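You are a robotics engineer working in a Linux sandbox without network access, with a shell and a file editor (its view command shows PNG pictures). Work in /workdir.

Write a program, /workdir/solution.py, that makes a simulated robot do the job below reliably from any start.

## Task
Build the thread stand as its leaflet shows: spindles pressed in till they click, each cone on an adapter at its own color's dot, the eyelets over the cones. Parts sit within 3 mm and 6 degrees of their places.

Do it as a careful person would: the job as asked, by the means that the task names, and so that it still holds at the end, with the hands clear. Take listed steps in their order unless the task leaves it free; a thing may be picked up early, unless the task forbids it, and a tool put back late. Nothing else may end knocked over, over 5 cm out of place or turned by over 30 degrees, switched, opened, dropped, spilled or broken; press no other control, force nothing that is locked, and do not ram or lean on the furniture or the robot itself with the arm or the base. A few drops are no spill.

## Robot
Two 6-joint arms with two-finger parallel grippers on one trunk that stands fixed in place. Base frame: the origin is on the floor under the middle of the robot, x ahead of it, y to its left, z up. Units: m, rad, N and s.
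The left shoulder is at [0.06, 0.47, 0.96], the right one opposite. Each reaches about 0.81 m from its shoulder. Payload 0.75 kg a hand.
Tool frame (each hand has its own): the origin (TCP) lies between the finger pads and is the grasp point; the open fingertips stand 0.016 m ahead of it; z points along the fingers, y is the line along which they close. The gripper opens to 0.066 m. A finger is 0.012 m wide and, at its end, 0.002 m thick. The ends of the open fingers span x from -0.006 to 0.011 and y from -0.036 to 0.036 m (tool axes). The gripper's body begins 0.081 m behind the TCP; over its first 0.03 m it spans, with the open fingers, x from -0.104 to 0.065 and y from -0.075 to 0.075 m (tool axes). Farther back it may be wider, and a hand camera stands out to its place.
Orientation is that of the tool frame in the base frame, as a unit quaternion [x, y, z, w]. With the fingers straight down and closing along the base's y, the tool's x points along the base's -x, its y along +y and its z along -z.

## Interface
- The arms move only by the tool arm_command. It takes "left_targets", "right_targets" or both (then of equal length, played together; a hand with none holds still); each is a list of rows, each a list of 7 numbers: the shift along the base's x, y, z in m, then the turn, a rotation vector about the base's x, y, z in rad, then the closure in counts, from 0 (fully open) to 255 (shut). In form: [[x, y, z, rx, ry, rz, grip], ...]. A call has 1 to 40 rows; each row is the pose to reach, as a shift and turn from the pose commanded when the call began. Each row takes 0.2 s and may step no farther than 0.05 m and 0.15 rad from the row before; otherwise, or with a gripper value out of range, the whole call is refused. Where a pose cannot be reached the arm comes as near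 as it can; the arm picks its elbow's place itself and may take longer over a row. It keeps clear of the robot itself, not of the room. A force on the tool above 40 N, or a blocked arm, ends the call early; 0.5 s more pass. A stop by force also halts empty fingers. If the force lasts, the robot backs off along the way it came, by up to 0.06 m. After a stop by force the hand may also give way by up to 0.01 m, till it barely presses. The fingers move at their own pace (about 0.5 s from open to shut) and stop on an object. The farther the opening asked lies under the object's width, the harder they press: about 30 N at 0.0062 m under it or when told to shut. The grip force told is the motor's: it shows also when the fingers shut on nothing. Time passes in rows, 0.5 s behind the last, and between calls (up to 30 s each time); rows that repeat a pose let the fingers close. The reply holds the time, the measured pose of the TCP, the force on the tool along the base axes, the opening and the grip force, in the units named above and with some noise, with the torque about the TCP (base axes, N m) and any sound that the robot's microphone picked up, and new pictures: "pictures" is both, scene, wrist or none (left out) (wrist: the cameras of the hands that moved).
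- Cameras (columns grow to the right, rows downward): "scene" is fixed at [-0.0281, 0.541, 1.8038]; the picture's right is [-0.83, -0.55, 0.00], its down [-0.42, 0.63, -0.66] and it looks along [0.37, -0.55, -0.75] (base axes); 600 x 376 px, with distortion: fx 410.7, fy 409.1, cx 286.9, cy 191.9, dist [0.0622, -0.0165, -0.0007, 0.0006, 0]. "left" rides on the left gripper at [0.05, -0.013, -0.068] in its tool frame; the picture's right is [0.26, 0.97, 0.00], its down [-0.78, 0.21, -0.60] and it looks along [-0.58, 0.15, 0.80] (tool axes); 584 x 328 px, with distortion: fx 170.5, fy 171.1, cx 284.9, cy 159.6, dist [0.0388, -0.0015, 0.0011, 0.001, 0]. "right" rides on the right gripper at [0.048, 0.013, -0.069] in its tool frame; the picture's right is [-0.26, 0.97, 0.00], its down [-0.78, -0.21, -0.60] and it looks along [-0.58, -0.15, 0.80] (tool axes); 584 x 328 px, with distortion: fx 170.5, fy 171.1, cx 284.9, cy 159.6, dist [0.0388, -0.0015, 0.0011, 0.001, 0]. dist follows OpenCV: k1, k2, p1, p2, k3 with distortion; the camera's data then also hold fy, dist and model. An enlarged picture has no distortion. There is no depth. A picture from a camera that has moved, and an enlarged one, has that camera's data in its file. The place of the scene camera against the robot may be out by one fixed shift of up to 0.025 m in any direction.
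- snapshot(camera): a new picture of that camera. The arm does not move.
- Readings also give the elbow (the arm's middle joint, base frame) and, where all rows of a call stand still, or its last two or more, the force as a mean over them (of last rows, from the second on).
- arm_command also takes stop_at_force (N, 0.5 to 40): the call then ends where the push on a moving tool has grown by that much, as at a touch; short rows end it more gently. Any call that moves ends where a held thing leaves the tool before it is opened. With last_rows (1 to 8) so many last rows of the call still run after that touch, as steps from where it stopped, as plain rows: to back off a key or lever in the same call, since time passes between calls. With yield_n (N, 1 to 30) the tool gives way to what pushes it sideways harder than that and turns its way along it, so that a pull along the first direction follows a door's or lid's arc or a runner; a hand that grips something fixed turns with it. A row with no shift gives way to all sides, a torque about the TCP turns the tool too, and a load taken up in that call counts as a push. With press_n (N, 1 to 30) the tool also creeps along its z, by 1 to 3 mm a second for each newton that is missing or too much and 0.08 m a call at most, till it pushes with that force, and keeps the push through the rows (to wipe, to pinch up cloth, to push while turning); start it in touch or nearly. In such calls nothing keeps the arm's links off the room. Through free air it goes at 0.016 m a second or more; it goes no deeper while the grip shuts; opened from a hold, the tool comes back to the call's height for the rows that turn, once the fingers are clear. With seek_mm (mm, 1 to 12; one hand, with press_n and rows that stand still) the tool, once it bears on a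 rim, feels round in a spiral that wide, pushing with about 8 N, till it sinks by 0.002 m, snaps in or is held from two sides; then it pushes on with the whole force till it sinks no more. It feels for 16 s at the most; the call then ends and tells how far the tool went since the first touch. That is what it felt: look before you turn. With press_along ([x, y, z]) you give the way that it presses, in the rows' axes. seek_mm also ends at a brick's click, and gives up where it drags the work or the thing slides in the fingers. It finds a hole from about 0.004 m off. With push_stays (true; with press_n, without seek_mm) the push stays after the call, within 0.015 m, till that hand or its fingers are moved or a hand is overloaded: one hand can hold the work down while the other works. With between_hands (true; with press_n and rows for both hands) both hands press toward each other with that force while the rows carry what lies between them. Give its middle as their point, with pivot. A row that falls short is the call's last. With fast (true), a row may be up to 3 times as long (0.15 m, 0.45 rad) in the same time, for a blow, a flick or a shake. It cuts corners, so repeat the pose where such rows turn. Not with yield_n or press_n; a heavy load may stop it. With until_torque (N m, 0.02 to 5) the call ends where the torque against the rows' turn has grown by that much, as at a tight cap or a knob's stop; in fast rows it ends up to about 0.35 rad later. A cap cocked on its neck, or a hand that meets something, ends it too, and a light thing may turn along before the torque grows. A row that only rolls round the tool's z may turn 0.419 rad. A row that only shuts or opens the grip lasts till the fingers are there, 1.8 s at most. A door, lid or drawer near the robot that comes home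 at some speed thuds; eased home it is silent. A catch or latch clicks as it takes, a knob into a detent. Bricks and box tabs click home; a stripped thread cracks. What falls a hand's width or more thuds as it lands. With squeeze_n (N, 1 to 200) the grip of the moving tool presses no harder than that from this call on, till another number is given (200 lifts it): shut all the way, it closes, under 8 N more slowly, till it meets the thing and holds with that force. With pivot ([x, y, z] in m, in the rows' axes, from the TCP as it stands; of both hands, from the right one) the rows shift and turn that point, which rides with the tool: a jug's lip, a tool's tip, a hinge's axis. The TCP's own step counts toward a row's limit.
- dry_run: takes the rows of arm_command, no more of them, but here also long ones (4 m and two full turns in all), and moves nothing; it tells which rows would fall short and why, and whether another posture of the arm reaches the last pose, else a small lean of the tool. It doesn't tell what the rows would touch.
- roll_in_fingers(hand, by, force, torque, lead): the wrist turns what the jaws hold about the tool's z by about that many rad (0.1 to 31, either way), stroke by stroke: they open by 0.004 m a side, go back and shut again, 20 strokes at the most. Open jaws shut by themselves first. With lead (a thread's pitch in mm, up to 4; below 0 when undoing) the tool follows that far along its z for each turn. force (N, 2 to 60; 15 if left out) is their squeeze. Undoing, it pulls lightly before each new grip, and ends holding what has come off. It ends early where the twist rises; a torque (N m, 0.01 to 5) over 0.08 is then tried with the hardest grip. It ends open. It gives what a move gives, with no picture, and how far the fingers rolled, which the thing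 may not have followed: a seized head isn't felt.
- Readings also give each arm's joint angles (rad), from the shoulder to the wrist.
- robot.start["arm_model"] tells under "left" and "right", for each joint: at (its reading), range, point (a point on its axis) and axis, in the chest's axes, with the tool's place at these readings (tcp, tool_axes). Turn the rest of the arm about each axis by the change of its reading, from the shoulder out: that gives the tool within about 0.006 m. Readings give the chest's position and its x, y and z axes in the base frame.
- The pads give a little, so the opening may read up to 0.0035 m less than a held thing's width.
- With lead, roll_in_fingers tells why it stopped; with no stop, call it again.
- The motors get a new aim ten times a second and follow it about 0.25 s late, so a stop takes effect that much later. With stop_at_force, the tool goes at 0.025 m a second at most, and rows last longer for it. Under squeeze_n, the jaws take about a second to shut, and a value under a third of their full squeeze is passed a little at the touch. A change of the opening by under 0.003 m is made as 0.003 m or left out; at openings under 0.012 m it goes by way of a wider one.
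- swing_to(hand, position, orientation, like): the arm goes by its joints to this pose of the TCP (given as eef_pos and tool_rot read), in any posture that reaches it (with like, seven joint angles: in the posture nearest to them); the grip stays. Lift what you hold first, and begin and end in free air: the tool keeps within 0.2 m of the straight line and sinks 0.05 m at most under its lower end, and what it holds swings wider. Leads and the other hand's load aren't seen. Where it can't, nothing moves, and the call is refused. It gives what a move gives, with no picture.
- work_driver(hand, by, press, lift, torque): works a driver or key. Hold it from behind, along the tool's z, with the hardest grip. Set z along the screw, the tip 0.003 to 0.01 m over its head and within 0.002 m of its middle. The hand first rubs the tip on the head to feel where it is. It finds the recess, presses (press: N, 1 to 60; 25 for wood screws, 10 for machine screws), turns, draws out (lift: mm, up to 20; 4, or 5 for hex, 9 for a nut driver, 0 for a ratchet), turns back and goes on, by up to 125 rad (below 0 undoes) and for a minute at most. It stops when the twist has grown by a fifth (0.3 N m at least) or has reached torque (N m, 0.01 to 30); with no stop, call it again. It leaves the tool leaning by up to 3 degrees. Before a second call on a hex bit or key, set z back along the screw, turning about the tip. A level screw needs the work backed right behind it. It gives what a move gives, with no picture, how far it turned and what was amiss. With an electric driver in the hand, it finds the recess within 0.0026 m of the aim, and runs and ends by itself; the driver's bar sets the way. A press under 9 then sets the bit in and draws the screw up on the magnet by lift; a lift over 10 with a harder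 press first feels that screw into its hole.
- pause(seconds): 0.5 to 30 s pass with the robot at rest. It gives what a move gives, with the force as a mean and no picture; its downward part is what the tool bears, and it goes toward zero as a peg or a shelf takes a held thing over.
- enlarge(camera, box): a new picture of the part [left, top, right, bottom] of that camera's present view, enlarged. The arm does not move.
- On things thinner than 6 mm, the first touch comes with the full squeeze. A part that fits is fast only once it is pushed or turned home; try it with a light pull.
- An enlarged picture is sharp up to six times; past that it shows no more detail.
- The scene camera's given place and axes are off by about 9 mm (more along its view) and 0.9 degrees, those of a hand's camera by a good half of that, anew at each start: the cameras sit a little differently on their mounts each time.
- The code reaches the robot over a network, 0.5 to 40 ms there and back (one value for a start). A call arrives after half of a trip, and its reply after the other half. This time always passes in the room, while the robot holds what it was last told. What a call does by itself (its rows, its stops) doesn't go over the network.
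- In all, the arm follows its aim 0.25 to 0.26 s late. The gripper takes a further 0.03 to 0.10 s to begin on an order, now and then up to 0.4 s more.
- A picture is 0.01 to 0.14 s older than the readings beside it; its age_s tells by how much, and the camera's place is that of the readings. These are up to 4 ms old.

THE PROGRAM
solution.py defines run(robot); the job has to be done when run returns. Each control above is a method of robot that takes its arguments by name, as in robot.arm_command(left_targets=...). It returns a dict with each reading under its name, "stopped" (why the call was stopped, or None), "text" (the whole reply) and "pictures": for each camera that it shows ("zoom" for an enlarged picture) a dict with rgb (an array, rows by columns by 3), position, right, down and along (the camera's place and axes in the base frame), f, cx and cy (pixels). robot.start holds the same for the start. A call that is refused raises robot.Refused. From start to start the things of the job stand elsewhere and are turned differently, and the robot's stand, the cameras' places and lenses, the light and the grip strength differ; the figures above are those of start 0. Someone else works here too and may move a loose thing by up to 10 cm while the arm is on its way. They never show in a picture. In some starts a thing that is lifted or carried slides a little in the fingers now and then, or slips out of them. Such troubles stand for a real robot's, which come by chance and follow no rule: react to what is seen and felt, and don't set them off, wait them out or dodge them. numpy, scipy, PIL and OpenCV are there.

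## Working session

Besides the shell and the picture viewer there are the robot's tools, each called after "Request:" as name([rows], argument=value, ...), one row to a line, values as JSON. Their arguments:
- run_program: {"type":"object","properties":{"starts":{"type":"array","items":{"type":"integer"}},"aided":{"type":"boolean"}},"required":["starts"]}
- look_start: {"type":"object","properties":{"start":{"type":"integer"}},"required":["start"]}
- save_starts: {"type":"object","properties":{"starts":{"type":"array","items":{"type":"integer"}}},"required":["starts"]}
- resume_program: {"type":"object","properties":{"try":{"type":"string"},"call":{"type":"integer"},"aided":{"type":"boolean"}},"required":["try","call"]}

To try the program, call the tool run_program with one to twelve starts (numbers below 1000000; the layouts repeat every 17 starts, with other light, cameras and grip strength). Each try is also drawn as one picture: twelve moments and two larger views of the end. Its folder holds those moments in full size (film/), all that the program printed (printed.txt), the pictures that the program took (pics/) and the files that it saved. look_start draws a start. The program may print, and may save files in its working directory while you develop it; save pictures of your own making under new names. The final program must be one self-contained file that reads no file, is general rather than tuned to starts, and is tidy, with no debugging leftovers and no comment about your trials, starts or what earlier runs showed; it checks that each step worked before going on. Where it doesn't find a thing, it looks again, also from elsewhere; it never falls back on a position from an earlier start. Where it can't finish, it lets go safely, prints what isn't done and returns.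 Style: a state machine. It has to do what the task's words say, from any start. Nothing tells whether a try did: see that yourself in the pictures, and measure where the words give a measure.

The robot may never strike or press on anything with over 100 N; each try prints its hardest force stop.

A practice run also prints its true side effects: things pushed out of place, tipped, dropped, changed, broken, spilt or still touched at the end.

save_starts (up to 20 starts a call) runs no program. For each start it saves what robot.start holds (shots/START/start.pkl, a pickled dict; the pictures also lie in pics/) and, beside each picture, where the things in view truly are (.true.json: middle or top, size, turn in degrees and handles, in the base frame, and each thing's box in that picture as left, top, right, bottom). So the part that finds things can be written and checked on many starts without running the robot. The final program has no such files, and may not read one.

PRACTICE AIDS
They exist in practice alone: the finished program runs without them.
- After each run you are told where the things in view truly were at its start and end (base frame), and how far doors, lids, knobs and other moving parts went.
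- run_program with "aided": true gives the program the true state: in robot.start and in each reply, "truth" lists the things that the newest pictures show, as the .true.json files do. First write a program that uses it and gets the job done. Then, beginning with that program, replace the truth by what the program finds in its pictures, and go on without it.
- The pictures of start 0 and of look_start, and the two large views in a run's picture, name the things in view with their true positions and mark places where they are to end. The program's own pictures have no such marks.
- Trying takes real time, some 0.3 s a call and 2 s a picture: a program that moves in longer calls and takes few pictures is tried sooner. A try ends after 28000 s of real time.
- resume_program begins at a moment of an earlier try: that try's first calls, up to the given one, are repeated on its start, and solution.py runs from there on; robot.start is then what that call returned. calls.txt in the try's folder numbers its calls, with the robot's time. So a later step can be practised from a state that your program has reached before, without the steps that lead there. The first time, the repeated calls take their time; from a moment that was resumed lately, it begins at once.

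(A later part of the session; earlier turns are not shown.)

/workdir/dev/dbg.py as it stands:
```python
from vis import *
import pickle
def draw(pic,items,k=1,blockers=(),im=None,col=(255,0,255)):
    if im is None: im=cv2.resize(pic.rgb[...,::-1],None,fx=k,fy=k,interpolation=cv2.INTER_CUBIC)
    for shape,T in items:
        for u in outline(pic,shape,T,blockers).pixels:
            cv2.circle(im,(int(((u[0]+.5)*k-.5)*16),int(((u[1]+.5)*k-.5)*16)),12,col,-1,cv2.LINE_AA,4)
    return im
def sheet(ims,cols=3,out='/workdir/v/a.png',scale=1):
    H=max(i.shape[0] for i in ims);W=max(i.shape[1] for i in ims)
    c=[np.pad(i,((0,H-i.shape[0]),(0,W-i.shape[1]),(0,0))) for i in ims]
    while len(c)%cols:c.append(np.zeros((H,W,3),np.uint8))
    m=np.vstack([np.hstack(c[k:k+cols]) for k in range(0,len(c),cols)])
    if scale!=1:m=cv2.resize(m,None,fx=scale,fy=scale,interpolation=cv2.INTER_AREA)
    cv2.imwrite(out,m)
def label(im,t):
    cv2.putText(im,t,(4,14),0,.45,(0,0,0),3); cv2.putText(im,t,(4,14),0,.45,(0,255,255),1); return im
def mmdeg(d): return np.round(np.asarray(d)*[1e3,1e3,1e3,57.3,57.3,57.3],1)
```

```bash
cd /workdir; cat dev/job.py; cat dev/harness.py
```

```text
from plan import *
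from enum import Enum, auto

# ---------------------------------------------------------------- the job

LIFT = 0.04
TRIES_PER_STEP = 7
LOOKOUTS = [(0.45, y, TABLE) for y in (-0.2, 0.15, -0.5, 0.0, -0.35, 0.3, -0.65)]


class State(Enum):
    SURVEY = auto()
    NEXT_STEP = auto()
    PICK = auto()
    HAND_OVER = auto()
    LINE_UP = auto()
    PRESS_HOME = auto()
    CHECK_SEAT = auto()
    RECOVER = auto()
    FINISH = auto()
    END = auto()


class Setback(Exception):
    """A move did not do what it was meant to."""


@dataclass(eq=False)
class Step:
    """One part to fit: on which earlier step's part, where on it, how far it slides on, and with what pushes (N)."""
    name: str
    host: "Step"
    seat: np.ndarray
    lead: float
    pushes: tuple
    part: Thing = None
    tries: int = 0

    @property
    def clicks(self):
        return self.name == "spindle"


def leaflet_steps(colours):
    spindles = [Step("spindle", None, shift(*hole), PEG, (10, 15, 20, 24, 28, 31)) for hole in HOLES]
    adapters = [Step("adapter", spindle, shift(z=FLANGE), SPINDLE_TOP - FLANGE, (4,)) for spindle in spindles]
    cones = [Step(colour + " cone", spindle, shift(z=FLANGE), SPINDLE_TOP - FLANGE, (4,))
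             for colour, spindle in zip(colours, spindles)]
    mast = Step("mast", None, shift(*SOCKET_MOUTH) @ shift(z=-0.02), 0.02, (8,))
    bar = Step("bar", mast, shift(z=MAST_SHOULDER), MAST_TOP - MAST_SHOULDER, (6,))
    return spindles + adapters + cones + [mast, bar]


class Builder:
    def __init__(self, robot):
        self.bench, self.state = Bench(robot), State.SURVEY
        self.steps, self.step, self.part, self.twist = [], None, None, np.eye(4)

    def advance(self):
        try:
            self.state = getattr(self, self.state.name.lower())()
        except Setback as setback:
            print(f"{self.state.name.lower()}: {setback}")
            self.state = State.RECOVER

    # ---- states

    def survey(self):
        bench = self.bench
        for arm in bench.arms:
            bench.calibrate_hand(arm)
            arm.travel([arm.posture, self.rest_posture(arm)])
        bench.study(bench.overview, bench.panorama())
        left, right = bench.arms
        if bench.one("rack"):
            self.look_down_on(left, bench.one("rack").middle)
            self.park(left)
        colours = bench.dot_colours(right.camera, self.look_down_on(right, bench.one("base").middle))
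        print(colours)
        self.steps = leaflet_steps(colours)
        return State.NEXT_STEP

    def next_step(self):
        self.step = next((step for step in self.steps if not step.part), None)
        return State.PICK if self.step else State.FINISH

    def pick(self):
        bench = self.bench
        options = [(self.plan(part).picking(bench.arms, LIFT), part) for part in bench.loose(self.step.name)]
        option, self.part = min(options, key=lambda o: o[0].cost, default=(NO_OPTION, None))
        if not option.choice:
            raise Setback(f"no {self.step.name} can be reached")
        arm, grip = option.choice
        self.park(bench.other(arm))
        self.take_hold(arm, grip)
        self.glide(arm, shift(z=LIFT) @ arm.pose)
        self.check_hold(arm)
        return self.onward(arm)

    def hand_over(self):
        giver = self.part.parent
        taker = self.bench.other(giver)
        option = self.plan(self.part).passing(giver, giver.grip)
        if not option.choice:
            raise Setback("no way to hand it over")
        meeting, grip = option.choice
        self.park(taker)
        self.go(giver, meeting @ giver.grip.pose)
        self.check_hold(giver)
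        self.take_hold(taker, grip)
        self.let_go(giver)
        self.park(giver)
        self.check_hold(taker)
        return self.onward(taker)

    def line_up(self):
        arm, lead = self.part.parent, self.step.lead
        self.twist = inv(self.target) @ self.plan(self.part).seating(arm.grip).choice
        self.go(arm, self.tool_over_seat(lead + HOVER))
        self.check_hold(arm)
        self.sight(arm, self.bench.overview)
        for attempt in range(5):
            self.sight(arm, arm.camera)
            self.glide(arm, self.tool_over_seat(lead + 4 * MM), 0.004)
            self.sight(arm, arm.camera)
            self.glide(arm, self.tool_over_seat(lead - 7 * MM), 0.003, free=False)
            print(self.step.name, "peck", mmdeg(gap(self.part.pose, self.target @ self.twist @ shift(z=lead))))
            if self.height > lead - 3 * MM and attempt:
                arm.feel_for_hole()
                print(self.step.name, "felt", mmdeg(gap(self.part.pose, self.target @ self.twist @ shift(z=lead))))
            if self.height < lead - 3 * MM:
                return State.PRESS_HOME
            arm.relax()
            self.glide(arm, self.tool_over_seat(lead + 8 * MM), 0.004)
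        raise Setback(f"the {self.step.name} does not go on")

    def press_home(self):
        arm, step = self.part.parent, self.step
        arm.clicked = False
        self.glide(arm, self.tool_over_seat(0.0), 0.006, free=False)
        posture = arm.posture
        for force in step.pushes:
            if not arm.clicked and not arm.push(posture, self.target[:3, 3], -EZ * force):
                break
            print(step.name, force, arm.force, arm.clicked, mmdeg(gap(self.part.pose, self.target @ self.twist)))
            if arm.clicked:
                break
        arm.relax()
        self.part.put(step.seat @ self.twist, spread((0.4 * MM, 0.4 * MM, 4 * MM), 1.5 * DEG), self.host)
        self.let_go(arm)
        return State.CHECK_SEAT

    def check_seat(self):
        arm = self.bench.arms[1]
        self.sight(arm, arm.camera)
        print(self.step.name, "seated", mmdeg(gap(self.part.local, self.step.seat @ self.twist)))
        self.step.part = self.part
        return State.NEXT_STEP

    def recover(self):
        return State.END

    def finish(self):
        for arm in self.bench.arms:
            self.park(arm)
        return State.END

    # ---- where the part is to go

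    @property
    def host(self):
        return self.step.host.part if self.step.host else self.bench.one("base")

    @property
    def target(self):
        return self.host.pose @ self.step.seat

    @property
    def height(self):
        return (inv(self.target) @ self.part.pose)[2, 3]

    def tool_over_seat(self, height):
        return self.target @ self.twist @ shift(z=height) @ inv(self.part.local)

    def plan(self, part):
        return Plan(self.bench, part, self.target, self.step.lead)

    def onward(self, arm):
        plan = self.plan(self.part)
        return State.LINE_UP if arm is plan.fitter and plan.seating(arm.grip).choice is not None else State.HAND_OVER

    # ---- moves

    def go(self, arm, goal):
        """Travel to a tool pose or a posture, round whatever is in the way."""
        goal = joints_for(arm.side, goal) if goal.ndim == 2 else goal
        way = route(space_for(self.bench, arm), arm, goal) if np.isfinite(strain(goal)) else None
        if way is None:
            raise Setback(f"no free way for the {arm.side} hand")
        if not arm.travel(way):
            raise Setback(f"the {arm.side} hand was stopped on its way")

    def glide(self, arm, goal, step=0.012, free=True):
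        if not arm.glide(goal, step, free):
            raise Setback(f"the {arm.side} hand was stopped")

    def rest_posture(self, arm):
        """The tucked posture that hides least of the table from the fixed camera."""
        table = np.array([(x, y, TABLE) for x in np.arange(0.3, 0.7, 0.04) for y in np.arange(-0.68, 0.42, 0.04)])
        postures = [tucked(waist) for waist in ((0.9, 0.6, 1.2, 1.5) if arm.side == "left" else (0.0, 0.3, 0.6))]
        eye = self.bench.overview.pose[:3, 3]
        return min(postures, key=lambda q: hidden_by(arm.body(q), eye, table, 0.02).sum())

    def park(self, arm):
        rest = self.rest_posture(arm)
        if sweep(arm.posture, rest) > 0.05:
            self.go(arm, rest)

    def look_down_on(self, arm, point, names=tuple(KINDS)):
        """Study the table round a point with the hand's camera, from well above."""
        self.go(arm, lookout(space_for(self.bench, arm), arm, point))
        picture = arm.camera.take(box_corners(point - (0.1, 0.17, 0), point + (0.1, 0.17, 0)))
        self.bench.study(arm.camera, picture, names)
        return picture

    def take_hold(self, arm, grip):
        bench, part = self.bench, self.part
        self.go(arm, part.pose @ grip.pose @ shift(z=-STAND_OFF))
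        arm.open_to(grip.opening)
        picture = arm.camera.take()
        bench.review(arm.camera, picture, [thing for thing in bench.things if thing is not part and thing.kind.roughness < MM])
        if not bench.measure(arm.camera, picture, part):
            raise Setback(f"the {part.kind.name} is not where it was")
        self.glide(arm, part.pose @ grip.pose @ shift(z=-0.024))
        if not bench.measure(arm.camera, arm.camera.take(part.corners), part):
            raise Setback(f"the {part.kind.name} is not where it was")
        self.glide(arm, part.pose @ grip.pose, 0.006)
        held = inv(arm.pose) @ part.pose
        arm.open_to(0)
        if not -4.5 * MM < arm.width - grip.width < 2 * MM:
            raise Setback(f"the fingers closed to {arm.width / MM:.1f} mm")
        held[:3, 3] -= EY * apply(held @ grip.pose, (PAD_MIDDLE, 0, 0.006))[1]
        part.put(held, spread(0, 0), arm)
        arm.load, arm.grip = part, grip
        part.loosen(arm.slip_doubt())

    def check_hold(self, arm):
        part = arm.load
        if not self.bench.measure(arm.camera, arm.camera.take(part.corners), part):
            part.loosen(9 * arm.slip_doubt())
            if not self.bench.measure(arm.camera, arm.camera.take(), part):
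                raise Setback(f"the {part.kind.name} is not in the hand")
        arm.grip = arm.grip._replace(pose=inv(part.local))

    def let_go(self, arm):
        arm.load = None
        arm.open_to(arm.grip.opening)
        self.glide(arm, arm.pose @ shift(z=-STAND_OFF))

    def sight(self, arm, camera):
        """Measure the part and what it goes on in one picture."""
        bench, mouth = self.bench, apply(self.target, EZ * self.step.lead)
        picture = camera.take(np.r_[self.part.corners, box_corners(mouth - (0.04, 0.05, 0), mouth + (0.04, 0.05, 0))])
        for thing in dict.fromkeys((bench.one("base"), self.host, self.part)):
            if bench.in_view(camera, picture, thing) > 0.1:
                bench.measure(camera, picture, thing)


def run(robot):
    builder = Builder(robot)
    while builder.state is not State.END:
        builder.advance()

from dbg import mmdeg
"""dev only: logging, state pickles, overlays"""
import os; os.environ['OMP_NUM_THREADS']=os.environ['OPENBLAS_NUM_THREADS']='1'
import sys,time,pickle,glob,re,traceback
import job,shapes,kinds,belief,arm as armmod,bench as benchmod,plan
from job import *
from dbg import draw,label,mmdeg,sheet
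cv2.setNumThreads(1)
np.set_printoptions(precision=2,suppress=True,linewidth=200)
SH={k:v for k,v in vars(shapes).items() if isinstance(v,Shape)}
LOG=None
def log(*a):
    if LOG: print(*a,file=LOG,flush=True)
class Rec:
    def __init__(s,r,n=0): s.r=r; s.start=r.start; s.n=n; s.truth=[]; s.Refused=getattr(r,'Refused',Exception); s.last=None; s.moves=[]
    def __getattr__(s,name):
        f=getattr(s.r,name)
        def call(**k):
            s.n+=1; r=f(**k); s.last=r
            if r.get('truth'): s.truth=r['truth']
            if name=='arm_command':
                side='left' if 'left_targets' in k else 'right'; rows=k[side+'_targets']
                s.moves.append((s.n,side,np.array(rows),r[side+'_joint angles'],r[side+'_eef_pos'],r[side+'_tool_rot'],r['stopped'],'press_n' in k,r['t'])); pickle.dump((s.moves,{a:b for a,b in s.start.items() if a!='pictures'}),open('moves.pkl','wb'))
                ex={a:b for a,b in k.items() if a not in('left_targets','right_targets','pictures')}
                snd=[l for l in r['text'].split('\n') if not re.match(r'((t|left_\w+( \w+)?|right_\w+( \w+)?|chest \w+|truth|stops so far):|\w+ joints allow|stopped in row)',l) and l.strip()]
                log(f"#{s.n} {side[0]} {len(rows)} rows g{rows[-1][6]} {ex or ''} F{np.array(r[side+'_force'])} w{r[side+'_grip_width']*1e3:.1f} {r['stopped'] or ''} {' | '.join(snd)[:500]}")
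            return r
        return call
class Pk(pickle.Pickler):
    def persistent_id(s,o):
        if isinstance(o,Rec): return 'robot'
        if isinstance(o,Shape): return 'shape:'+next((k for k,v in SH.items() if v is o),'THIMBLE')
        if isinstance(o,Kind): return 'kind:'+o.name
class Un(pickle.Unpickler):
    def persistent_load(s,p):
        if p=='robot': return s.robot
        a,b=p.split(':'); return SH[b] if a=='shape' else KINDS.get(b)
def load(fn,robot=None):
    u=Un(open(fn,'rb')); u.robot=robot; return u.load()
def save(b,fn): Pk(open(fn,'wb')).dump(b)
REC=None; PIC={}
def flush():
    if PIC.get('im') is not None: cv2.imwrite(f"ov/{PIC['n']:03d}.jpg",label(PIC['im'],f"{PIC['n']} "+' '.join(PIC['txt'])),[1,88])
    PIC.clear()
def install():
    M0=Camera.measure; G0=Arm.glide; T0=Arm.travel
    def measure(s,picture,thing,blockers,seen=None):
        T=inv(s.pose)@thing.pose; f=M0(s,picture,thing,blockers,seen)
        if PIC.get('p') is not picture: flush(); PIC.update(p=picture,n=REC.n,im=None,txt=[])
        d=gap(inv(s.pose)@thing.pose,T); picture.pose=s.pose
        PIC['im']=draw(picture,[thing.solid],blockers=blockers,im=PIC['im'],col=(255,0,255) if f else (0,0,255)); PIC['txt'].append(thing.kind.name[:4]+(f'{f.share:.2f}' if f else 'X'))
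        log(f"   #{REC.n} {s.name} {'new ' if seen is not None else ''}{thing.kind.name} "+(f"sh{f.share:.2f} cov{f.cover:.2f} sup{f.support:.0f} d{mmdeg(d)}" if f else 'FAILED'))
        return f
    def glide(s,T,*a,**k):
        r=G0(s,T,*a,**k); log(f'      glide miss {mmdeg(gap(s.pose,T))}'); return r
    def travel(s,way):
        r=T0(s,way); log(f'      travel {len(way)-1} legs miss {mmdeg(gap(s.pose,tool_at(s.side,way[-1])))} q{s.joints} off{s.offset/DEG} st{s.stickiness}'); return r
    Camera.measure=measure; Arm.glide=glide; Arm.travel=travel
def run(robot,resume=None,until=lambda b:False,tweak=None):
    global LOG,REC
    LOG=open('log.txt','w'); os.makedirs('ov',exist_ok=True); os.makedirs('st',exist_ok=True); install()
    REC=Rec(robot,resume[1] if resume else 0); t0=time.time()
    b=load(sorted(glob.glob(f'/workdir/runs/{resume[0]}/st/{resume[1]:04d}_*'))[0],REC) if resume else Builder(REC)
    if tweak: tweak(b)
    try:
        while b.state is not State.END and not until(b):
            k=sum(1 for s in b.steps if s.part)
            log(f"== call {REC.n} {b.state.name} {b.step.name if b.step else ''} done {k} wall {time.time()-t0:.0f} cpu {time.process_time():.0f}")
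            save(b,f'st/{REC.n:04d}_{b.state.name}.pkl'); b.advance()
    except Exception: traceback.print_exc(file=sys.stdout)
    flush(); save(b,f'st/{REC.n:04d}_zend.pkl')
    print(f'done {sum(1 for s in b.steps if s.part)} calls {REC.n} wall {time.time()-t0:.0f} cpu {time.process_time():.0f}')
```

```bash
cd /workdir; cat dev/geo.py dev/kin.py dev/belief.py
```

```text
import numpy as np
import cv2
from scipy.spatial.transform import Rotation

# ---------------------------------------------------------------- geometry

MM = 0.001
DEG = np.pi / 180
EX, EY, EZ = np.eye(3)


def unit(v):
    v = np.asarray(v, float)
    return v / np.maximum(np.linalg.norm(v, axis=-1, keepdims=True), 1e-12)


def rot(vector):
    return cv2.Rodrigues(np.asarray(vector, float))[0]


def rotvec(R):
    return Rotation.from_matrix(R).as_rotvec()


def pose(R=None, p=(0, 0, 0)):
    T = np.eye(4)
    if R is not None:
        T[:3, :3] = R
    T[:3, 3] = p
    return T


def shift(x=0.0, y=0.0, z=0.0):
    return pose(None, (x, y, z))


def inv(T):
    return pose(T[:3, :3].T, -T[:3, :3].T @ T[:3, 3])


def apply(T, points):
    return np.asarray(points, float) @ T[:3, :3].T + T[:3, 3]


def moved(T, d):
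    """T shifted by d[:3] and turned about its own origin by d[3:], both in the outer axes."""
    return pose(rot(d[3:]) @ T[:3, :3], T[:3, 3] + d[:3])


def gap(T, S):
    """The d for which moved(S, d) is T."""
    return np.r_[T[:3, 3] - S[:3, 3], rotvec(T[:3, :3] @ S[:3, :3].T)]


def flat(x, y, z, yaw=0.0):
    return pose(rot(EZ * yaw), (x, y, z))


def yaw_of(T):
    return np.arctan2(T[1, 0], T[0, 0])


def along(axis, p=(0, 0, 0)):
    """A pose at p whose z is the given axis."""
    z = unit(axis)
    x = unit(np.cross(EY if abs(z[1]) < 0.9 else EX, z))
    return pose(np.c_[x, np.cross(z, x), z], p)


def box_corners(low, high):
    return np.array([(x, y, z) for x in (low[0], high[0]) for y in (low[1], high[1]) for z in (low[2], high[2])])


def angle(a, b):
    return np.arccos(np.clip(unit(a) @ unit(b), -1, 1))


def wrap(a):
    return (a + np.pi) % (2 * np.pi) - np.pi
from geo import *

# ---------------------------------------------------------------- kinematics

UPPER_ARM = np.array([0.0596, 0.0, 0.3])
FOREARM = 0.3
HAND = 0.1997
SHOULDER = {"left": np.array([0.06, 0.47, 0.96]), "right": np.array([0.06, -0.47, 0.96])}
# The joints' ranges, drawn in to keep off a straight elbow and a straight wrist.
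JOINT_LOW = np.array([-1.9, -1.3, 0.55, -2.9, 0.22, -2.9])
JOINT_HIGH = np.array([1.9, 1.12, 2.6, 2.9, 2.12, 2.9])


def turn(i, j, a):
    """Rotations by the angles a that take axis i toward axis j."""
    R = np.tile(np.eye(3), np.shape(a) + (1, 1))
    R[..., i, i] = R[..., j, j] = np.cos(a)
    R[..., j, i], R[..., i, j] = np.sin(a), -np.sin(a)
    return R


def chain(side, q):
    """A point on each joint's axis, the axes and the tool's pose at the joint angles q."""
    shoulder = SHOULDER[side]
    waist = turn(0, 1, q[0])
    upper = waist @ turn(2, 0, q[1])
    fore = upper @ turn(2, 0, q[2])
    fork = fore @ turn(0, 1, q[3])
    tool = fork @ turn(2, 0, q[4]) @ turn(0, 1, q[5])
    elbow = shoulder + upper @ UPPER_ARM
    wrist = elbow + fore[:, 2] * FOREARM
    return (np.array([shoulder, shoulder, elbow, wrist, wrist, wrist]),
            np.array([EZ, waist[:, 1], waist[:, 1], fore[:, 2], fork[:, 1], tool[:, 2]]),
            pose(tool, wrist + tool[:, 2] * HAND))


def tool_at(side, q):
    return chain(side, q)[2]


def jacobian(side, q, point):
    points, axes, _ = chain(side, q)
    return np.c_[np.cross(axes, point - points), axes].T


def joints_for(side, T):
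    """Elbow-up joint angles for one tool pose or an array of them; `strain` tells whether they will do."""
    x, y, z = np.moveaxis(T[..., :3, 3] - T[..., :3, 2] * HAND - SHOULDER[side], -1, 0)
    out, upper = np.hypot(x, y), np.linalg.norm(UPPER_ARM)
    crook = np.arctan2(UPPER_ARM[0], UPPER_ARM[2])
    bend = np.arccos(np.clip((out ** 2 + z ** 2 - upper ** 2 - FOREARM ** 2) / (2 * upper * FOREARM), -1, 1))
    lift = np.arctan2(out, z) - np.arctan2(FOREARM * np.sin(bend), upper + FOREARM * np.cos(bend))
    waist = np.arctan2(y, x)
    W = turn(2, 0, -lift - bend) @ turn(0, 1, -waist) @ T[..., :3, :3]
    return np.stack([waist, lift - crook, bend + crook, np.arctan2(W[..., 1, 2], W[..., 0, 2]),
                     np.arccos(np.clip(W[..., 2, 2], -1, 1)), np.arctan2(W[..., 2, 1], -W[..., 2, 0])], -1)


def strain(q):
    """How awkward a posture is: near zero when easy, above one near a limit, infinite beyond it."""
    room = np.minimum(q - JOINT_LOW, JOINT_HIGH - q)
    cost = (1.5 * np.maximum(1 - room / 0.35, 0) ** 2).sum(-1) + 0.1 * q[..., 3] ** 2 + 0.05 * q[..., 5] ** 2
    return np.where((room > 0).all(-1), cost, np.inf)
from vis import *
from kin import *

# ---------------------------------------------------------------- what is where, and how surely


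class Belief:
    """One Kalman filter over the arms' joint offsets, the cameras' mounts and the poses of all things."""

    def __init__(self):
        self.frames, self.cov = [], np.zeros((0, 0))

    def add(self, frame):
        self.frames.append(frame)
        self.cov = np.pad(self.cov, (0, 6))
        return slice(len(self.cov) - 6, len(self.cov))

    def relation(self, thing, viewer):
        """How a thing's pose against the viewer depends on the error terms, and its covariance."""
        point = thing.pose[:3, 3]
        H = thing.slope(point) - viewer.slope(point)
        return H, H @ self.cov @ H.T

    def learn(self, H, info, pull, noise):
        """Take in a measurement of H @ errors plus noise, given as its information matrix and vector."""
        gain = self.cov @ H.T @ np.linalg.inv(np.eye(6) + info @ (H @ self.cov @ H.T + noise))
        step = gain @ pull
        self.cov = self.cov - gain @ info @ H @ self.cov
        self.cov = (self.cov + self.cov.T) / 2
        for frame in self.frames:
            frame.nudge(step[frame.index])


class Frame:
    """A pose that is estimated, in the room or riding on a parent frame."""

    def __init__(self, belief, T, cov, parent=None):
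        self.belief, self.index = belief, belief.add(self)
        self.put(T, cov, parent)

    def put(self, T, cov, parent=None):
        """Forget what was known; T and cov are in the parent's axes."""
        self.local, self.parent = T, parent
        self.belief.cov[self.index] = 0
        self.belief.cov[:, self.index] = 0
        self.loosen(cov)

    def loosen(self, cov):
        self.belief.cov[self.index, self.index] += cov

    def nudge(self, d):
        self.local = moved(self.local, d)

    @property
    def pose(self):
        return self.parent.pose @ self.local if self.parent else self.local

    def slope(self, point):
        """The shift and turn at a point riding on this frame, for each error term."""
        J = self.parent.slope(point) if self.parent else np.zeros((6, len(self.belief.cov)))
        axes = self.parent.pose[:3, :3] if self.parent else np.eye(3)
        J[:, self.index] = leverage_at(point - self.pose[:3, 3], axes)
        return J


class Camera(Frame):
    """A camera whose true mount is learnt from what it sees."""

    def __init__(self, belief, robot, name, arm=None):
        self.robot, self.name, self.arm, self.casts = robot, name, arm, []
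        self.view = Picture(robot.start["pictures"][name])
        if arm:
            self.told_mount = inv(arm.reading) @ self.view.pose
            super().__init__(belief, self.told_mount, spread(5 * MM, 0.6 * DEG), arm)
        else:
            super().__init__(belief, self.view.pose, spread(14 * MM, 0.8 * DEG))

    def pixels(self, points):
        self.view.pose = self.pose
        return self.view.project(points)

    def level_doubt(self, point):
        """Covariance of the table's height and slant at a point, as this camera sees it."""
        J = self.slope(point) * np.c_[[0, 0, 1, 1, 1, 0]]
        return J @ self.belief.cov @ J.T

    def shoot(self, points=None):
        """The data of a new picture: the whole view, or enlarged to what it takes to show the points."""
        size = np.array([self.view.width, self.view.height])
        part = 1.0
        if points is not None:
            pixels = self.pixels(points).clip(0, size)
            part = max((np.ptp(pixels, axis=0) / size).max() * 1.05, 1 / 6)
        if part > 0.8:
            return self.robot.snapshot(camera=self.name)["pictures"][self.name]
        corner = ((pixels.min(0) + pixels.max(0) - part * size) / 2).clip(0, size * (1 - part))
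        box = [int(v) for v in np.r_[corner, corner + part * size]]
        return self.robot.enlarge(camera=self.name, box=box)["pictures"]["zoom"]

    def develop(self, data):
        """The picture, with the camera's estimated pose and its colour cast."""
        picture = Picture(data)
        if self.arm:
            self.arm.joints = joints_for(self.arm.side, picture.pose @ inv(self.told_mount))
        picture.pose = self.pose
        table = picture.table_tone()
        if table is not None:
            self.casts.append(table)
        if self.casts:
            picture.cast[:2] = np.median(self.casts, axis=0)[:2]
        picture.cast[2] = picture.cast[2] if table is None else table[2]
        return picture

    def take(self, points=None):
        return self.develop(self.shoot(points))

    def measure(self, picture, thing, blockers, seen=None):
        """Fit the thing to a picture just taken and, if it is really there, learn from that."""
        picture.pose, T, kind = self.pose, thing.pose, thing.kind
        H, doubt = self.belief.relation(thing, self)
        doubt = 1.5 * doubt + kind.model_doubt
        found = (fit(picture, kind.shape, kind.paint, T, doubt, blockers) if seen is None
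                 else refine(picture, kind.shape, kind.paint, seen, T, doubt, blockers))
        step = gap(found.pose, T)
        pull = np.linalg.solve(doubt, step)
        if not kind.tracks(found) or step @ pull > 25:
            return None
        self.belief.learn(H, found.info, pull + found.info @ step, kind.model_doubt)
        picture.pose = self.pose
        return found
```

```bash
cd /workdir; cat dev/kinds.py dev/bench.py
```

```text
from belief import *
from dataclasses import dataclass

# ---------------------------------------------------------------- the things on the table


def upright(T):
    return T[2, 2] > np.cos(5 * DEG)


@dataclass(frozen=True, eq=False)
class Kind:
    """A sort of thing: how it looks, how many there are, and at what tilts (degrees) it may rest."""
    name: str
    shape: Shape
    paint: str
    count: int = 1
    tilts: tuple = (0,)
    symmetry: int = 24
    least_share: float = 0.45
    least_cover: float = 0.45
    most_spill: float = 0.25
    most_yaw: float = np.pi
    roughness: float = 0.15 * MM

    @property
    def round(self):
        return self.symmetry > 2

    @property
    def twins(self):
        """The turns that leave it as it is."""
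        return np.array([flat(0, 0, 0, 2 * np.pi * k / self.symmetry) for k in range(self.symmetry)])

    @property
    def model_doubt(self):
        return spread(self.roughness, 9 * self.roughness)

    def matches(self, found):
        return found.share > self.least_share and found.cover > self.least_cover and found.support > 8

    def tracks(self, found):
        """A thing that was expected just there may be in deep shade."""
        return found.share > self.least_share and found.share ** 2 * found.cover > 0.08 and found.support > 8

    def resting(self, tilt):
        """Its pose when it rests on the table at that tilt, at the room's origin."""
        R = rot(EY * tilt * DEG)
        lowest = (self.shape.vertices @ R[2]).min() if tilt else 0.0
        return pose(R, (0, 0, TABLE - lowest))

    def settled(self, T, level):
        """The pose nearest to T in which it rests on that level."""
        if upright(T):
            return flat(T[0, 3], T[1, 3], level, yaw_of(T))
        return shift(z=level - apply(T, self.shape.vertices)[:, 2].min()) @ T

    def doubt(self, T, sideways):
        """Covariance of its pose where it has been sighted, resting on whatever it rests on."""
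        if upright(T):
            return spread((sideways, sideways, 0.3 * MM), (0.1 * DEG, 0.1 * DEG, 0 if self.round else 4 * DEG))
        corners = self.shape.vertices @ T[:3, :3].T
        across = unit(np.cross(EZ, T[:3, 2]) + 1e-9 * EY)
        return spread((sideways, sideways, 1.2 * MM), (0, 5 * DEG, 5 * DEG),
                      np.c_[np.cross(across, EZ), across, EZ], corners[corners[:, 2].argmin()])


class Thing(Frame):
    def __init__(self, belief, kind, T, cov, parent=None):
        super().__init__(belief, T, cov, parent)
        self.kind, self.quality, self.misses = kind, 0.0, 0

    @property
    def present(self):
        """Whether it, and whatever it sits on, was there at the last look."""
        return not self.misses and (not isinstance(self.parent, Thing) or self.parent.present)

    @property
    def solid(self):
        return self.kind.shape, self.pose

    @property
    def middle(self):
        return apply(self.pose, self.kind.shape.ball[0])

    @property
    def corners(self):
        return apply(self.pose, self.kind.shape.vertices)


COLOURS = ("red", "yellow", "green", "blue")
KINDS = {kind.name: kind for kind in (
    Kind("base", BASE, "beige", symmetry=1, most_spill=0.35),
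    Kind("rack", RACK, "wood", symmetry=1, least_share=0.3),
    Kind("leaflet", LEAFLET, "white", symmetry=1, least_share=0.3, most_spill=1, most_yaw=0.5, roughness=4 * MM),
    Kind("vase", VASE, "mint", least_share=0.3, roughness=4 * MM),
    Kind("dish", DISH, "white", least_share=0.35, roughness=2 * MM),
    *(Kind(colour + " cone", CONE, colour, tilts=(0, 96), least_share=0.4) for colour in COLOURS),
    Kind("spool", SPOOL, "red tan", roughness=MM),
    Kind("bar", BAR, "grey", tilts=(0, 164), symmetry=1, least_share=0.4),
    Kind("mast", MAST, "steel", tilts=(90,), symmetry=2, least_share=0.35),
    Kind("spindle", SPINDLE, "white", 4, (102, 70, 37, 55, 86, 116)),
    Kind("adapter", ADAPTER, "grey", 4, (0, 95, 180)),
    Kind("thimble", THIMBLE, "steel", least_share=0.3, least_cover=0.35, roughness=MM))}
from arm import *
from kinds import *
from itertools import permutations

# ---------------------------------------------------------------- keeping track of the table

SURE = 0.55
RACKED = {"mast": [RACK_SLOT], "spindle": RACK_HOLES}


class Bench:
    """The robot's arms and cameras, and all that they have found on the table."""

    def __init__(self, robot):
        self.belief, self.things = Belief(), []
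        self.arms = [Arm(self.belief, robot, side) for side in ("left", "right")]
        self.overview = Camera(self.belief, robot, "scene")
        self.front, self.back, self.wall = 0.2, 0.9, -0.8

    def other(self, arm):
        return self.arms[arm is self.arms[0]]

    def all(self, name):
        return [thing for thing in self.things if thing.kind.name == name and thing.present]

    def one(self, name):
        return next(iter(self.all(name)), None)

    def loose(self, name):
        return [thing for thing in self.all(name) if not thing.parent]

    def obstacles(self, *but):
        """The solids to keep clear of, those that may have gone included."""
        return [thing.solid for thing in self.things if thing not in but]

    def solids(self, *but):
        return [thing.solid for thing in self.things if thing.present and thing not in but]

    def blockers(self, camera, *but):
        """What may hide things from a camera; of its own arm, only the fingers are in front of it."""
        parts = [arm.body()[:1 if arm is camera.arm else None] for arm in self.arms]
        return self.solids(*but) + sum(parts, [])

    def calibrate_hand(self, arm):
        """Learn where the hand's camera sits from how it sees the open fingers."""
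        tips = Thing(self.belief, Kind("fingers", fingers(arm.width), "black", least_cover=0.2), np.eye(4),
                     spread(0, 0), arm)
        ends = tips.corners[tips.kind.shape.vertices[:, 2] > 0]
        near = np.r_[ends, ends - arm.pose[:3, 2] * 0.025]
        return all([arm.camera.measure(arm.camera.take(points), tips, []) for points in (None, near)])

    def panorama(self):
        """One sharp picture of the whole table from the fixed camera."""
        camera = self.overview
        whole = camera.shoot()
        self.find_table(camera.develop(whole))
        ends = np.linspace(self.wall, 0.42, 7)
        tiles = [camera.shoot(box_corners((self.front, a, TABLE), (self.front + 0.33, b, TABLE + 0.05)))
                 for a, b in zip(ends, ends[1:])]
        region = box_corners((self.front - 0.03, self.wall, TABLE), (self.back, 0.42, TABLE + 0.25))
        return camera.develop(mosaic(whole, tiles, region))

    def find_table(self, picture):
        """Where the table's front edge and the wall at its right end are."""
        picture.pose = self.overview.pose
        mask = cv2.morphologyEx((picture.likeness("table") > 0.5).astype(np.uint8), cv2.MORPH_OPEN, np.ones((3, 3)))
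        x, y, _ = picture.on_level(np.c_[columns, rows], TABLE).T
        near = (x > 0.15) & (x < 1.0) & (y > -0.95) & (y < 0.4)
        if near.sum() > 200:
            self.front, self.back = np.percentile(x[near], (0.7, 99))
            self.wall = np.percentile(y[near & (x < 0.65)], 0.5)

    def in_view(self, camera, picture, thing):
        """The share of a thing that the picture should show, unless it is too small there to tell."""
        shape, T = thing.solid
        if shape.ball[1] * picture.f[0] < 12 * np.linalg.norm(thing.middle - picture.eye):
            return 0.0
        return len(core_in_view(picture, shape, T, self.blockers(camera, thing))) / len(shape.core)

    def measure(self, camera, picture, thing):
        found = camera.measure(picture, thing, self.blockers(camera, thing))
        if found:
            thing.quality, thing.misses = max(thing.quality, found.share * found.cover), 0
        return found

    def review(self, camera, picture, things):
        """Measure those that the picture should show, and count a miss for a loose one that is plainly not there."""
        for thing in list(things):
            shown = self.in_view(camera, picture, thing)
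            if shown > 0.35 and not self.measure(camera, picture, thing) and shown > 0.7 and not thing.parent:
                self.miss(thing)

    def miss(self, thing):
        thing.quality, thing.misses = 0.0, thing.misses + 1
        if thing.misses > 3 and thing.kind.name != "base":
            self.things.remove(thing)

    def study(self, camera, picture, names=tuple(KINDS)):
        """Measure the known things in a picture, and look in it for those of these kinds that are not known surely."""
        self.review(camera, picture, sorted(self.things, key=lambda thing: -thing.quality * thing.kind.shape.ball[1]))
        for kind in (kind for kind in KINDS.values() if kind.name in names):
            if kind.name in RACKED:
                self.look_in_rack(camera, picture, kind)
            if sum(thing.quality > SURE or bool(thing.parent) for thing in self.all(kind.name)) < kind.count:
                self.look_on_table(camera, picture, kind)

    def enter(self, camera, picture, kind, seen, level=TABLE):
        """Add a thing that has just been sighted; where that makes one too many, the least sure one gives way."""
        thing = Thing(self.belief, kind, kind.settled(seen, level), kind.doubt(seen, 0.04))
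        found = camera.measure(picture, thing, self.blockers(camera), seen)
        if found:
            thing.quality = found.share * found.cover
            self.things.append(thing)
            alike = [other for other in self.things if other.kind is kind]
            if len(alike) > kind.count:
                self.replace(min((other for other in alike if not other.parent), key=lambda t: t.quality), thing)

    def replace(self, old, new):
        self.things.remove(old)
        for thing in self.things:
            if thing.parent is old:
                thing.parent = new

    def look_in_rack(self, camera, picture, kind):
        for rack in self.all("rack"):
            for place in RACKED[kind.name]:
                T, blockers = rack.pose @ shift(*place), self.blockers(camera)
                if self.has_room(picture, kind, T, blockers, rack):
                    found = fit(picture, kind.shape, kind.paint, T, spread((2 * MM, 2 * MM, 0), 0.7 * DEG), blockers, 1)
                    if kind.matches(found):
                        self.enter(camera, picture, kind, found.pose, TABLE + place[2])

    def look_on_table(self, camera, picture, kind):
        """Explain the patches of a kind's colour that no known thing accounts for, the largest first."""
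        known, spent = self.accounted_for(camera, picture), ~picture.over(self.front, self.back, self.wall)
        for _ in range(2 * kind.count + 2):
            blob = self.largest_blob(picture, kind, ~(known | spent))
            if blob is None:
                return
            found = self.explain(camera, picture, kind, blob, known)
            if found:
                self.enter(camera, picture, kind, found.pose)
                known |= grown(picture.silhouette(kind.shape, found.pose), 2)
            else:
                spent |= blob

    def dot_colours(self, camera, picture):
        """The colours of the base's dots in the order of its holes, or None unless the picture leaves no doubt."""
        base = self.one("base")
        dots = apply(base.pose, DOTS)
        pixels = picture.project(dots)
        shown = picture.inside(pixels, 3) & ~hidden_by(self.blockers(camera, base), picture.eye, dots)
        likeness = np.array([sample(picture.likeness(colour), pixels) for colour in COLOURS]) * shown
        order = max(permutations(range(4)), key=lambda order: likeness[order, range(4)].sum())
        return [COLOURS[k] for k in order] if (likeness[order, range(4)] > 0.15).sum() >= 3 else None

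    def accounted_for(self, camera, picture):
        known = np.zeros((picture.height, picture.width), bool)
        for thing in (thing for thing in self.things if thing.present):
            own = picture.silhouette(*thing.solid)
            if thing.kind.name in ("base", "rack"):
                own &= picture.likeness("white") < np.maximum(picture.likeness(thing.kind.paint), 0.5)
            known |= own
        for solid in self.blockers(camera, *self.things):
            known |= picture.silhouette(*solid)
        return grown(known, 2)

    def largest_blob(self, picture, kind, free):
        """The largest patch of the kind's colour that could be a good part of such a thing."""
        seeds = ((picture.likeness(kind.paint) > 0.5) & free).astype(np.uint8)
        _, labels, stats, middles = cv2.connectedComponentsWithStats(seeds)
        for k in 1 + np.argsort(-stats[1:, cv2.CC_STAT_AREA])[:12]:
            x, y, _ = picture.on_level(middles[k], TABLE + kind.shape.ball[0][2])[0]
            whole = picture.silhouette(kind.shape, shift(x, y) @ kind.resting(kind.tilts[0])).sum()
            if stats[k, cv2.CC_STAT_AREA] > max(0.12 * whole, 25):
                return labels == k
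        return None

    def explain(self, camera, picture, kind, blob, known):
        """The best fit of a resting thing of this kind to a patch of its colour, if any will do."""
        blockers, fits = self.blockers(camera), []
        for T in self.guesses(picture, kind, blob, known):
            if self.has_room(picture, kind, T, blockers) and spill(picture, kind, T) < kind.most_spill + 0.25:
                doubt = kind.doubt(T, 0.002 + 0.06 * kind.shape.ball[1] + 2 * kind.roughness) + camera.level_doubt(T[:3, 3])
                found = fit(picture, kind.shape, kind.paint, T, doubt, blockers, 2)
                beside = spill(picture, kind, found.pose)
                if kind.matches(found) and beside < kind.most_spill:
                    if self.has_room(picture, kind, found.pose, blockers):
                        fits.append((merit(found) * (1 - 0.4 * beside / kind.most_spill), len(fits), found))
        return max(fits)[2] if fits else None

    def guesses(self, picture, kind, blob, known):
        """For each way of resting, the poses that put most of the thing onto its colour."""
        rng = np.random.default_rng(0)
        pixels = np.argwhere(blob)[:, ::-1]
        hope = cv2.GaussianBlur(np.where(known, 0.4, picture.likeness(kind.paint)).astype(np.float32), (0, 0), 1.5)
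        hope[[0, -1]] = hope[:, [0, -1]] = 0.3
        guesses = []
        for tilt in kind.tilts:
            rest, turns = kind.resting(tilt), bool(tilt % 180) or not kind.round
            core, n = apply(rest, kind.shape.core[::2]), 6000 if turns else 600
            rays, yaws = picture.rays(rng.choice(pixels, n)), rng.uniform(-1, 1, n) * kind.most_yaw * turns
            points = core @ turn(0, 1, -yaws)
            pinned = points[np.arange(n), rng.integers(len(core), size=n)]
            offsets = picture.eye + rays * ((pinned[:, 2] - picture.eye[2]) / rays[:, 2])[:, None] - pinned
            scores = sample(hope, picture.project(points + offsets[:, None])).mean(1) * (offsets[:, 0] > self.front)
            tries, headings = np.c_[offsets[:, :2], yaws, scores], np.c_[np.cos(yaws), np.sin(yaws)]
            for x, y, yaw, score in distinct(tries, headings, scores, 0.7, 2):
                guesses.append((score, flat(x, y, 0, yaw) @ rest))
                if kind.symmetry == 1 and kind.most_yaw == np.pi:
                    middle = core.mean(0) * (1, 1, 0)
                    guesses.append((score, flat(x, y, 0, yaw) @ flat(*2 * middle, np.pi) @ rest))
        least = max(0.8 * max(score for score, _ in guesses), kind.least_cover)
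        return [T for score, T in guesses if score > least]

    def has_room(self, picture, kind, T, blockers, *but):
        """Whether most of such a thing would be in plain view, and not inside another one."""
        core = apply(T, kind.shape.core)
        return (len(core_in_view(picture, kind.shape, T, blockers)) > 0.5 * len(core)
                and all((shape.distance(apply(inv(S), core)) < -0.5 * MM).mean() < 0.2 for shape, S in self.solids(*but)))


def spill(picture, kind, T):
    """How much of the thing's own colour lies round it; a true sighting stands out from its surroundings."""
    own = picture.silhouette(kind.shape, T)
    ring = grown(own, 6) & ~grown(own, 2)
    return picture.likeness(kind.paint)[ring].sum() / max(ring.sum(), 1)
```

```bash
cd /workdir; cat dev/plan.py
```

```text
from bench import *

# ---------------------------------------------------------------- planning grips and ways

DOWN = np.diag([-1.0, 1.0, -1.0])
PAD_MIDDLE = 0.003
STAND_OFF = 0.055
HOVER = 0.015
PASS_COST = 3.0
# The least room, and ample room, for the fingers, the rest of the hand, the forearm and a load.
AT_WORK = np.array([(1.2, 7), (5, 20), (10, 25), (1, 5)]) * MM
ON_THE_WAY = np.array([(2, 25), (4, 30), (8, 30), (2, 25)]) * MM

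# Where each shape may be gripped: the point and the width (mm), the jaws' turn (degrees), and how bad a place it is.
HOLDS = {SPINDLE: [((0, 0, z), 11, 0, cost) for z, cost in ((17, 0.3), (25, 0), (33, 0), (42, 0.1), (52, 0.4))],
         ADAPTER: [((0, 0, 16), 22.5, 0, 0), ((0, 0, 7), 24, 0, 1), ((0, 0, 21), 21.5, 0, 0.6)],
         CONE: [((0, 0, 57), 34.5, 0, 0), ((0, 0, 25), 40, 0, 1)],
         MAST: [((0, 0, z), width, spin, cost) for width, spin in ((24, 0), (8, 90))
                for z, cost in ((50, 0.3), (80, 0), (100, 0), (122, 0.1))],
         BAR: [hold for spin in (0, 180) for hold in (((0, 0, 14), 32, spin, 0), ((0, 0, 10), 20, spin + 90, 0.2),
                                                      ((0, 66, 3), 10, spin + 90, 4), ((0, -66, 3), 10, spin + 90, 4))]}
Grip = namedtuple("Grip", "pose width opening cost")
Option = namedtuple("Option", "cost choice")
NO_OPTION = Option(np.inf, None)


def between(a, A, b, B, enough):
    """The room between two placed shapes, if it is less than enough."""
    T, room = inv(A) @ B, enough
    for shape, points in ((a, apply(T, b.cloud)), (b, apply(inv(T), a.vertices))):
        near = ((points > shape.bounds[0] - enough) & (points < shape.bounds[1] + enough)).all(1)
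        if near.any():
            room = min(room, shape.distance(points[near]).min())
    return room


def hand(side, T, width):
    return [(fingers(round(width, 3)), T), (PALM[side], T)]


class Space:
    """The free room among some solids, over the table and short of the wall."""

    def __init__(self, solids, floor=-np.inf, wall=-np.inf):
        self.solids, self.floor, self.wall = solids, floor, wall
        self.middles = np.array([apply(T, shape.ball[0]) for shape, T in solids])
        self.radii = np.array([shape.ball[1] for shape, _ in solids])

    def room(self, shape, T, enough):
        _, y, z = apply(T, shape.vertices).min(0)
        room = min(enough, z - self.floor, y - self.wall)
        apart = np.linalg.norm(self.middles - apply(T, shape.ball[0]), axis=1) - self.radii - shape.ball[1]
        for k in np.argsort(apart):
            if room > max(apart[k], 0):
                room = between(shape, T, *self.solids[k], room)
        return room

    def crowding(self, parts, margins=AT_WORK):
        """0 where all of an arm's parts have ample room, 1 or more where one has too little."""
        worst = 0.0
        for (shape, T), (least, ample) in zip(parts, margins):
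            if worst < 1:
                worst = max(worst, (ample - self.room(shape, T, ample)) / (ample - least))
        return worst

    def cost(self, stages):
        """The cost of the most crowded of several stages of a move."""
        worst = 0.0
        for parts in stages:
            worst = max(worst, self.crowding(parts))
            if worst >= 1:
                return np.inf
        return 4 * worst ** 2


def space_for(bench, arm, *but):
    return Space(bench.obstacles(arm.load, *but) + bench.other(arm).body(), TABLE, bench.wall)


def limb(side, q, width):
    """Fingers, hand and forearm at a posture."""
    points, _, tool = chain(side, q)
    return hand(side, tool, width) + [(LINK, along(points[3] - points[2], points[2]))]


def backing(side, T, width, distances=(0, 0.025, STAND_OFF)):
    """The stages of a hand that comes up to, or backs off from, the pose T."""
    return (limb(side, joints_for(side, T @ shift(z=-d)), width) for d in distances)


def ease(side, tools, lift=0.0):
    """The strain of working at these tool poses, backing off from them, and rising from them."""
    stages = [joints_for(side, T) for T in (tools, tools @ shift(z=-STAND_OFF), shift(z=lift) @ tools)]
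    smooth = np.ptp(stages, axis=0).max(-1) < 1.2
    return np.where(smooth, np.mean([strain(q) for q in stages], axis=0), np.inf)


def cheapest(estimates, settle, limit=300):
    """The best option that settle(*index) gives, trying the indices in the order of their low estimates."""
    best = NO_OPTION
    for k in np.argsort(estimates, axis=None, kind="stable")[:limit]:
        if not estimates.flat[k] < best.cost - 0.15:
            break
        extra, choice = settle(*np.unravel_index(k, estimates.shape))
        if estimates.flat[k] + extra < best.cost:
            best = Option(estimates.flat[k] + extra, choice)
    return best


@lru_cache(maxsize=None)
def grips_on(shape):
    """The tool poses in a shape's frame, leaning either way, in which the open hand has room round it."""
    grips, itself = [], Space([(shape, np.eye(4))])
    for point, width, spin, cost in HOLDS[shape]:
        for lean in np.arange(-165, 180, 15) * DEG:
            R = rot(EZ * spin * DEG) @ rot(-EY * lean) @ DOWN
            for depth, play, extra in ((4, 7, 0), (9, 7, 0.4), (9, 4, 1.2), (12, 5, 2.0)):
                T = pose(R, np.array(point) * MM) @ shift(-PAD_MIDDLE, 0, -depth * MM)
                opening = (width + 2 * play) * MM
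                crowding = itself.crowding(hand("right", T, opening), AT_WORK * (1, 0.55))
                if crowding < 1:
                    grips.append(Grip(T, width * MM, opening, cost + extra + 2 * crowding ** 2))
    return grips


class Plan:
    """How one part gets from where it is into the hand that can put it on its seat."""

    def __init__(self, bench, part, seat, lead):
        self.bench, self.part, self.lead = bench, part, lead
        self.fitter = min(bench.arms, key=lambda arm: np.linalg.norm(SHOULDER[arm.side] - seat[:3, 3]))
        self.seats, self.grips = seat @ part.kind.twins, grips_on(part.kind.shape)
        self.poses = part.kind.twins @ np.array([grip.pose for grip in self.grips])[:, None]
        self.costs = np.array([[grip.cost] for grip in self.grips])
        self.seat_estimates = self.seat_ease(seat @ self.poses).min(1, keepdims=True)
        self.space = Space(bench.obstacles(part), TABLE, bench.wall)
        self.seat_cost = lru_cache(None)(lambda k: self.seating(self.grips[k]).cost - self.seat_estimates[k, 0])
        self.pass_cost = lru_cache(None)(lambda k, giver: self.taking(giver, self.grips[k], self.hands_cost).cost)

    def seat_ease(self, tools):
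        return ease(self.fitter.side, tools, self.lead + HOVER) + 1.5 * (1 + tools[..., 2, 2])

    def seating(self, grip):
        """The best way round to seat the part in this grip: its pose on the seat."""
        side, tools = self.fitter.side, self.seats @ grip.pose

        def settle(k):
            lifted = [limb(side, joints_for(side, shift(z=z) @ tools[k]), grip.width)
                      for z in (self.lead / 2, self.lead + HOVER)]
            return self.space.cost([*backing(side, tools[k], grip.opening), *lifted]), self.seats[k]
        return cheapest(self.seat_ease(tools), settle)

    def picking(self, arms, lift):
        """The best of these arms and its grip to pick the part up with."""
        tools = self.part.pose @ self.poses
        estimates = np.array([ease(arm.side, tools, lift) + self.costs + self.onward_estimates(arm) for arm in arms])

        def settle(a, k, j):
            arm, grip = arms[a], self.grips[k]._replace(pose=self.poses[k, j])
            lifted = limb(arm.side, joints_for(arm.side, shift(z=lift) @ tools[k, j]), grip.width)
            cost = self.space.cost([*backing(arm.side, tools[k, j], grip.opening), lifted])
            if np.isfinite(cost):
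                cost += self.onward_cost(arm, k) - self.onward_estimates(arm)[k, 0]
            return cost, (arm, grip)
        return cheapest(estimates, settle, 3000)

    def onward_estimates(self, arm):
        """Low estimates of what is still to do once the arm holds the part, for each grip."""
        least = (self.seat_estimates + self.costs).min()
        if arm is self.fitter:
            return np.minimum(self.seat_estimates, 2 * PASS_COST + least + 2)
        return np.full_like(self.costs, PASS_COST + least)

    def onward_cost(self, arm, k):
        if arm is not self.fitter:
            return PASS_COST + self.pass_cost(k, arm)
        direct = self.seat_estimates[k, 0] + self.seat_cost(k) if np.isfinite(self.seat_estimates[k, 0]) else np.inf
        return min(direct, 2 * PASS_COST + (self.seat_estimates + self.costs).min() + 6)

    def hands_cost(self, giver, held, grip):
        """How much the two hands crowd each other while one comes up and the other leaves."""
        cost, pairs = 0.0, ((giver, held, self.bench.other(giver), grip), (self.bench.other(giver), grip, giver, held))
        for holder, hold, mover, move in pairs:
            if np.isfinite(cost):
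                space = Space(hand(holder.side, hold.pose, hold.width))
                cost += space.cost(hand(mover.side, move.pose @ shift(z=-d), move.opening) for d in (0, 0.03))
        return Option(cost, grip)

    def taking(self, giver, held, judge):
        """The best grip for the other hand to take the part over with."""
        taker = self.bench.other(giver)
        apart = np.linalg.norm(self.poses[..., :3, 3] - held.pose[:3, 3], axis=-1)
        facing = self.poses[..., :3, 2] @ held.pose[:3, 2]
        estimates = self.costs + self.onward_estimates(taker) + np.maximum(facing + 0.3, 0)
        estimates = np.where((facing < 0.35) & (apart > 0.016), estimates, np.inf)

        def settle(k, j):
            cost, choice = judge(giver, held, self.grips[k]._replace(pose=self.poses[k, j]))
            if np.isfinite(cost) and (taker is self.fitter or judge != self.hands_cost):
                cost += self.onward_cost(taker, k) - self.onward_estimates(taker)[k, 0]
            return cost, choice
        return cheapest(estimates, settle, 400)

    def passing(self, giver, held):
        """The part's pose where the hands meet, and the other hand's grip."""
        rng, taker = np.random.default_rng(0), self.bench.other(giver)
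        meetings = np.tile(np.eye(4), (12000, 1, 1))
        meetings[:, :3, :3] = Rotation.random(len(meetings), rng).as_matrix()
        low = np.array([max(self.bench.front + 0.04, 0.36), -0.12, TABLE + 0.14])
        meetings[:, :3, 3] = low + rng.random((len(meetings), 3)) * (0.07, 0.24, 0.16)
        meetings = meetings @ inv(shift(*self.part.kind.shape.ball[0]))
        giving = ease(giver.side, meetings @ held.pose) + 4 * (meetings[:, 2, 3] - low[2])
        best = np.argsort(giving)[:1500]
        meetings, giving = meetings[best], giving[best]

        def judge(giver, held, grip):
            cost = self.hands_cost(giver, held, grip).cost
            if not np.isfinite(cost):
                return NO_OPTION

            def settle(k):
                stages = [*backing(giver.side, meetings[k] @ held.pose, held.opening, (0, STAND_OFF)),
                          *backing(taker.side, meetings[k] @ grip.pose, grip.opening, (0, STAND_OFF))]
                worst = max(self.space.crowding(parts, ON_THE_WAY * 1.5) for parts in stages)
                return 4 * worst ** 2 if worst < 1 else np.inf, (meetings[k], grip)
            meeting = cheapest(giving + ease(taker.side, meetings @ grip.pose), settle, 25)
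            return Option(cost + meeting.cost - giving[0], meeting.choice)
        return self.taking(giver, held, judge)


def tucked(waist):
    return np.array([waist, -0.62, 1.75, 0.0, 1.85, 0.0])


def lookout(space, arm, point):
    """An easy posture from which the hand's camera looks down on a point, past the open fingers."""
    facing = np.arctan2(*(point - SHOULDER[arm.side])[1::-1])
    eye, gaze = arm.camera.local[:3, 3], unit((-0.3, 0, 1))
    views = [(pose(rot(EZ * facing * share) @ rot(-EY * lean * DEG) @ DOWN, point) @ shift(*-(eye + gaze * distance)),
              (lean / 40) ** 2 + 8 * (distance - 0.27))
             for share in (0.3, 0.65, 1) for lean in range(-30, 50, 10) for distance in (0.27, 0.33, 0.39)]
    postures = joints_for(arm.side, np.array([T for T, _ in views]))

    def settle(k):
        crowding = space.crowding(limb(arm.side, postures[k], arm.width), ON_THE_WAY * 2)
        return 4 * crowding ** 2 if crowding < 1 else np.inf, postures[k]
    return cheapest(strain(postures) + [cost for _, cost in views], settle).choice


def route(space, arm, goal):
    """The postures to pass through on the best way to the goal, or None where every way is blocked."""
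    def stage(q):
        parts = limb(arm.side, q, arm.width)
        return parts + [(arm.load.kind.shape, parts[0][1] @ arm.load.local)] if arm.load else parts

    def exits(q):
        T = tool_at(arm.side, q)
        near = [joints_for(arm.side, shift(z=up) @ T @ shift(z=-back))
                for back, up in ((0, 0.05), (0.05, 0), (0, 0.11), (0.05, 0.09))]
        near = [[q]] + [[q, p] for p in near if np.isfinite(strain(p)) and np.abs(p - q).max() < 1]
        return near + [way + [tucked(q[0])] for way in near]

    @lru_cache(maxsize=None)
    def leg_cost(a, b):
        count, total = int(sweep(a, b) / 0.02) + 1, 0.0
        for q in np.linspace(a, b, count + 1)[1:]:
            crowding = space.crowding(stage(q), ON_THE_WAY)
            if crowding > tightest:
                return np.inf
            total += crowding ** 2 * sweep(a, b) / count
        return total

    def settle(k):
        cost = 0.0
        for a, b in zip(ways[k], ways[k][1:]):
            cost += 60 * leg_cost(tuple(a), tuple(b)) if np.isfinite(cost) else 0
        return cost, ways[k]

    tightest = max(1.0, *(space.crowding(stage(q), ON_THE_WAY) + 0.02 for q in (arm.posture, goal)))
    ways = [out + back[::-1] for out in exits(arm.posture) for back in exits(goal)]
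    lengths = np.array([sum(sweep(a, b) + 0.03 for a, b in zip(way, way[1:])) for way in ways])
    return cheapest(lengths, settle).choice


def sweep(a, b):
    """Roughly how far the hand travels between two postures."""
    return np.linalg.norm(np.subtract(a, b) * (0.5, 0.5, 0.4, 0.22, 0.22, 0.12))
```

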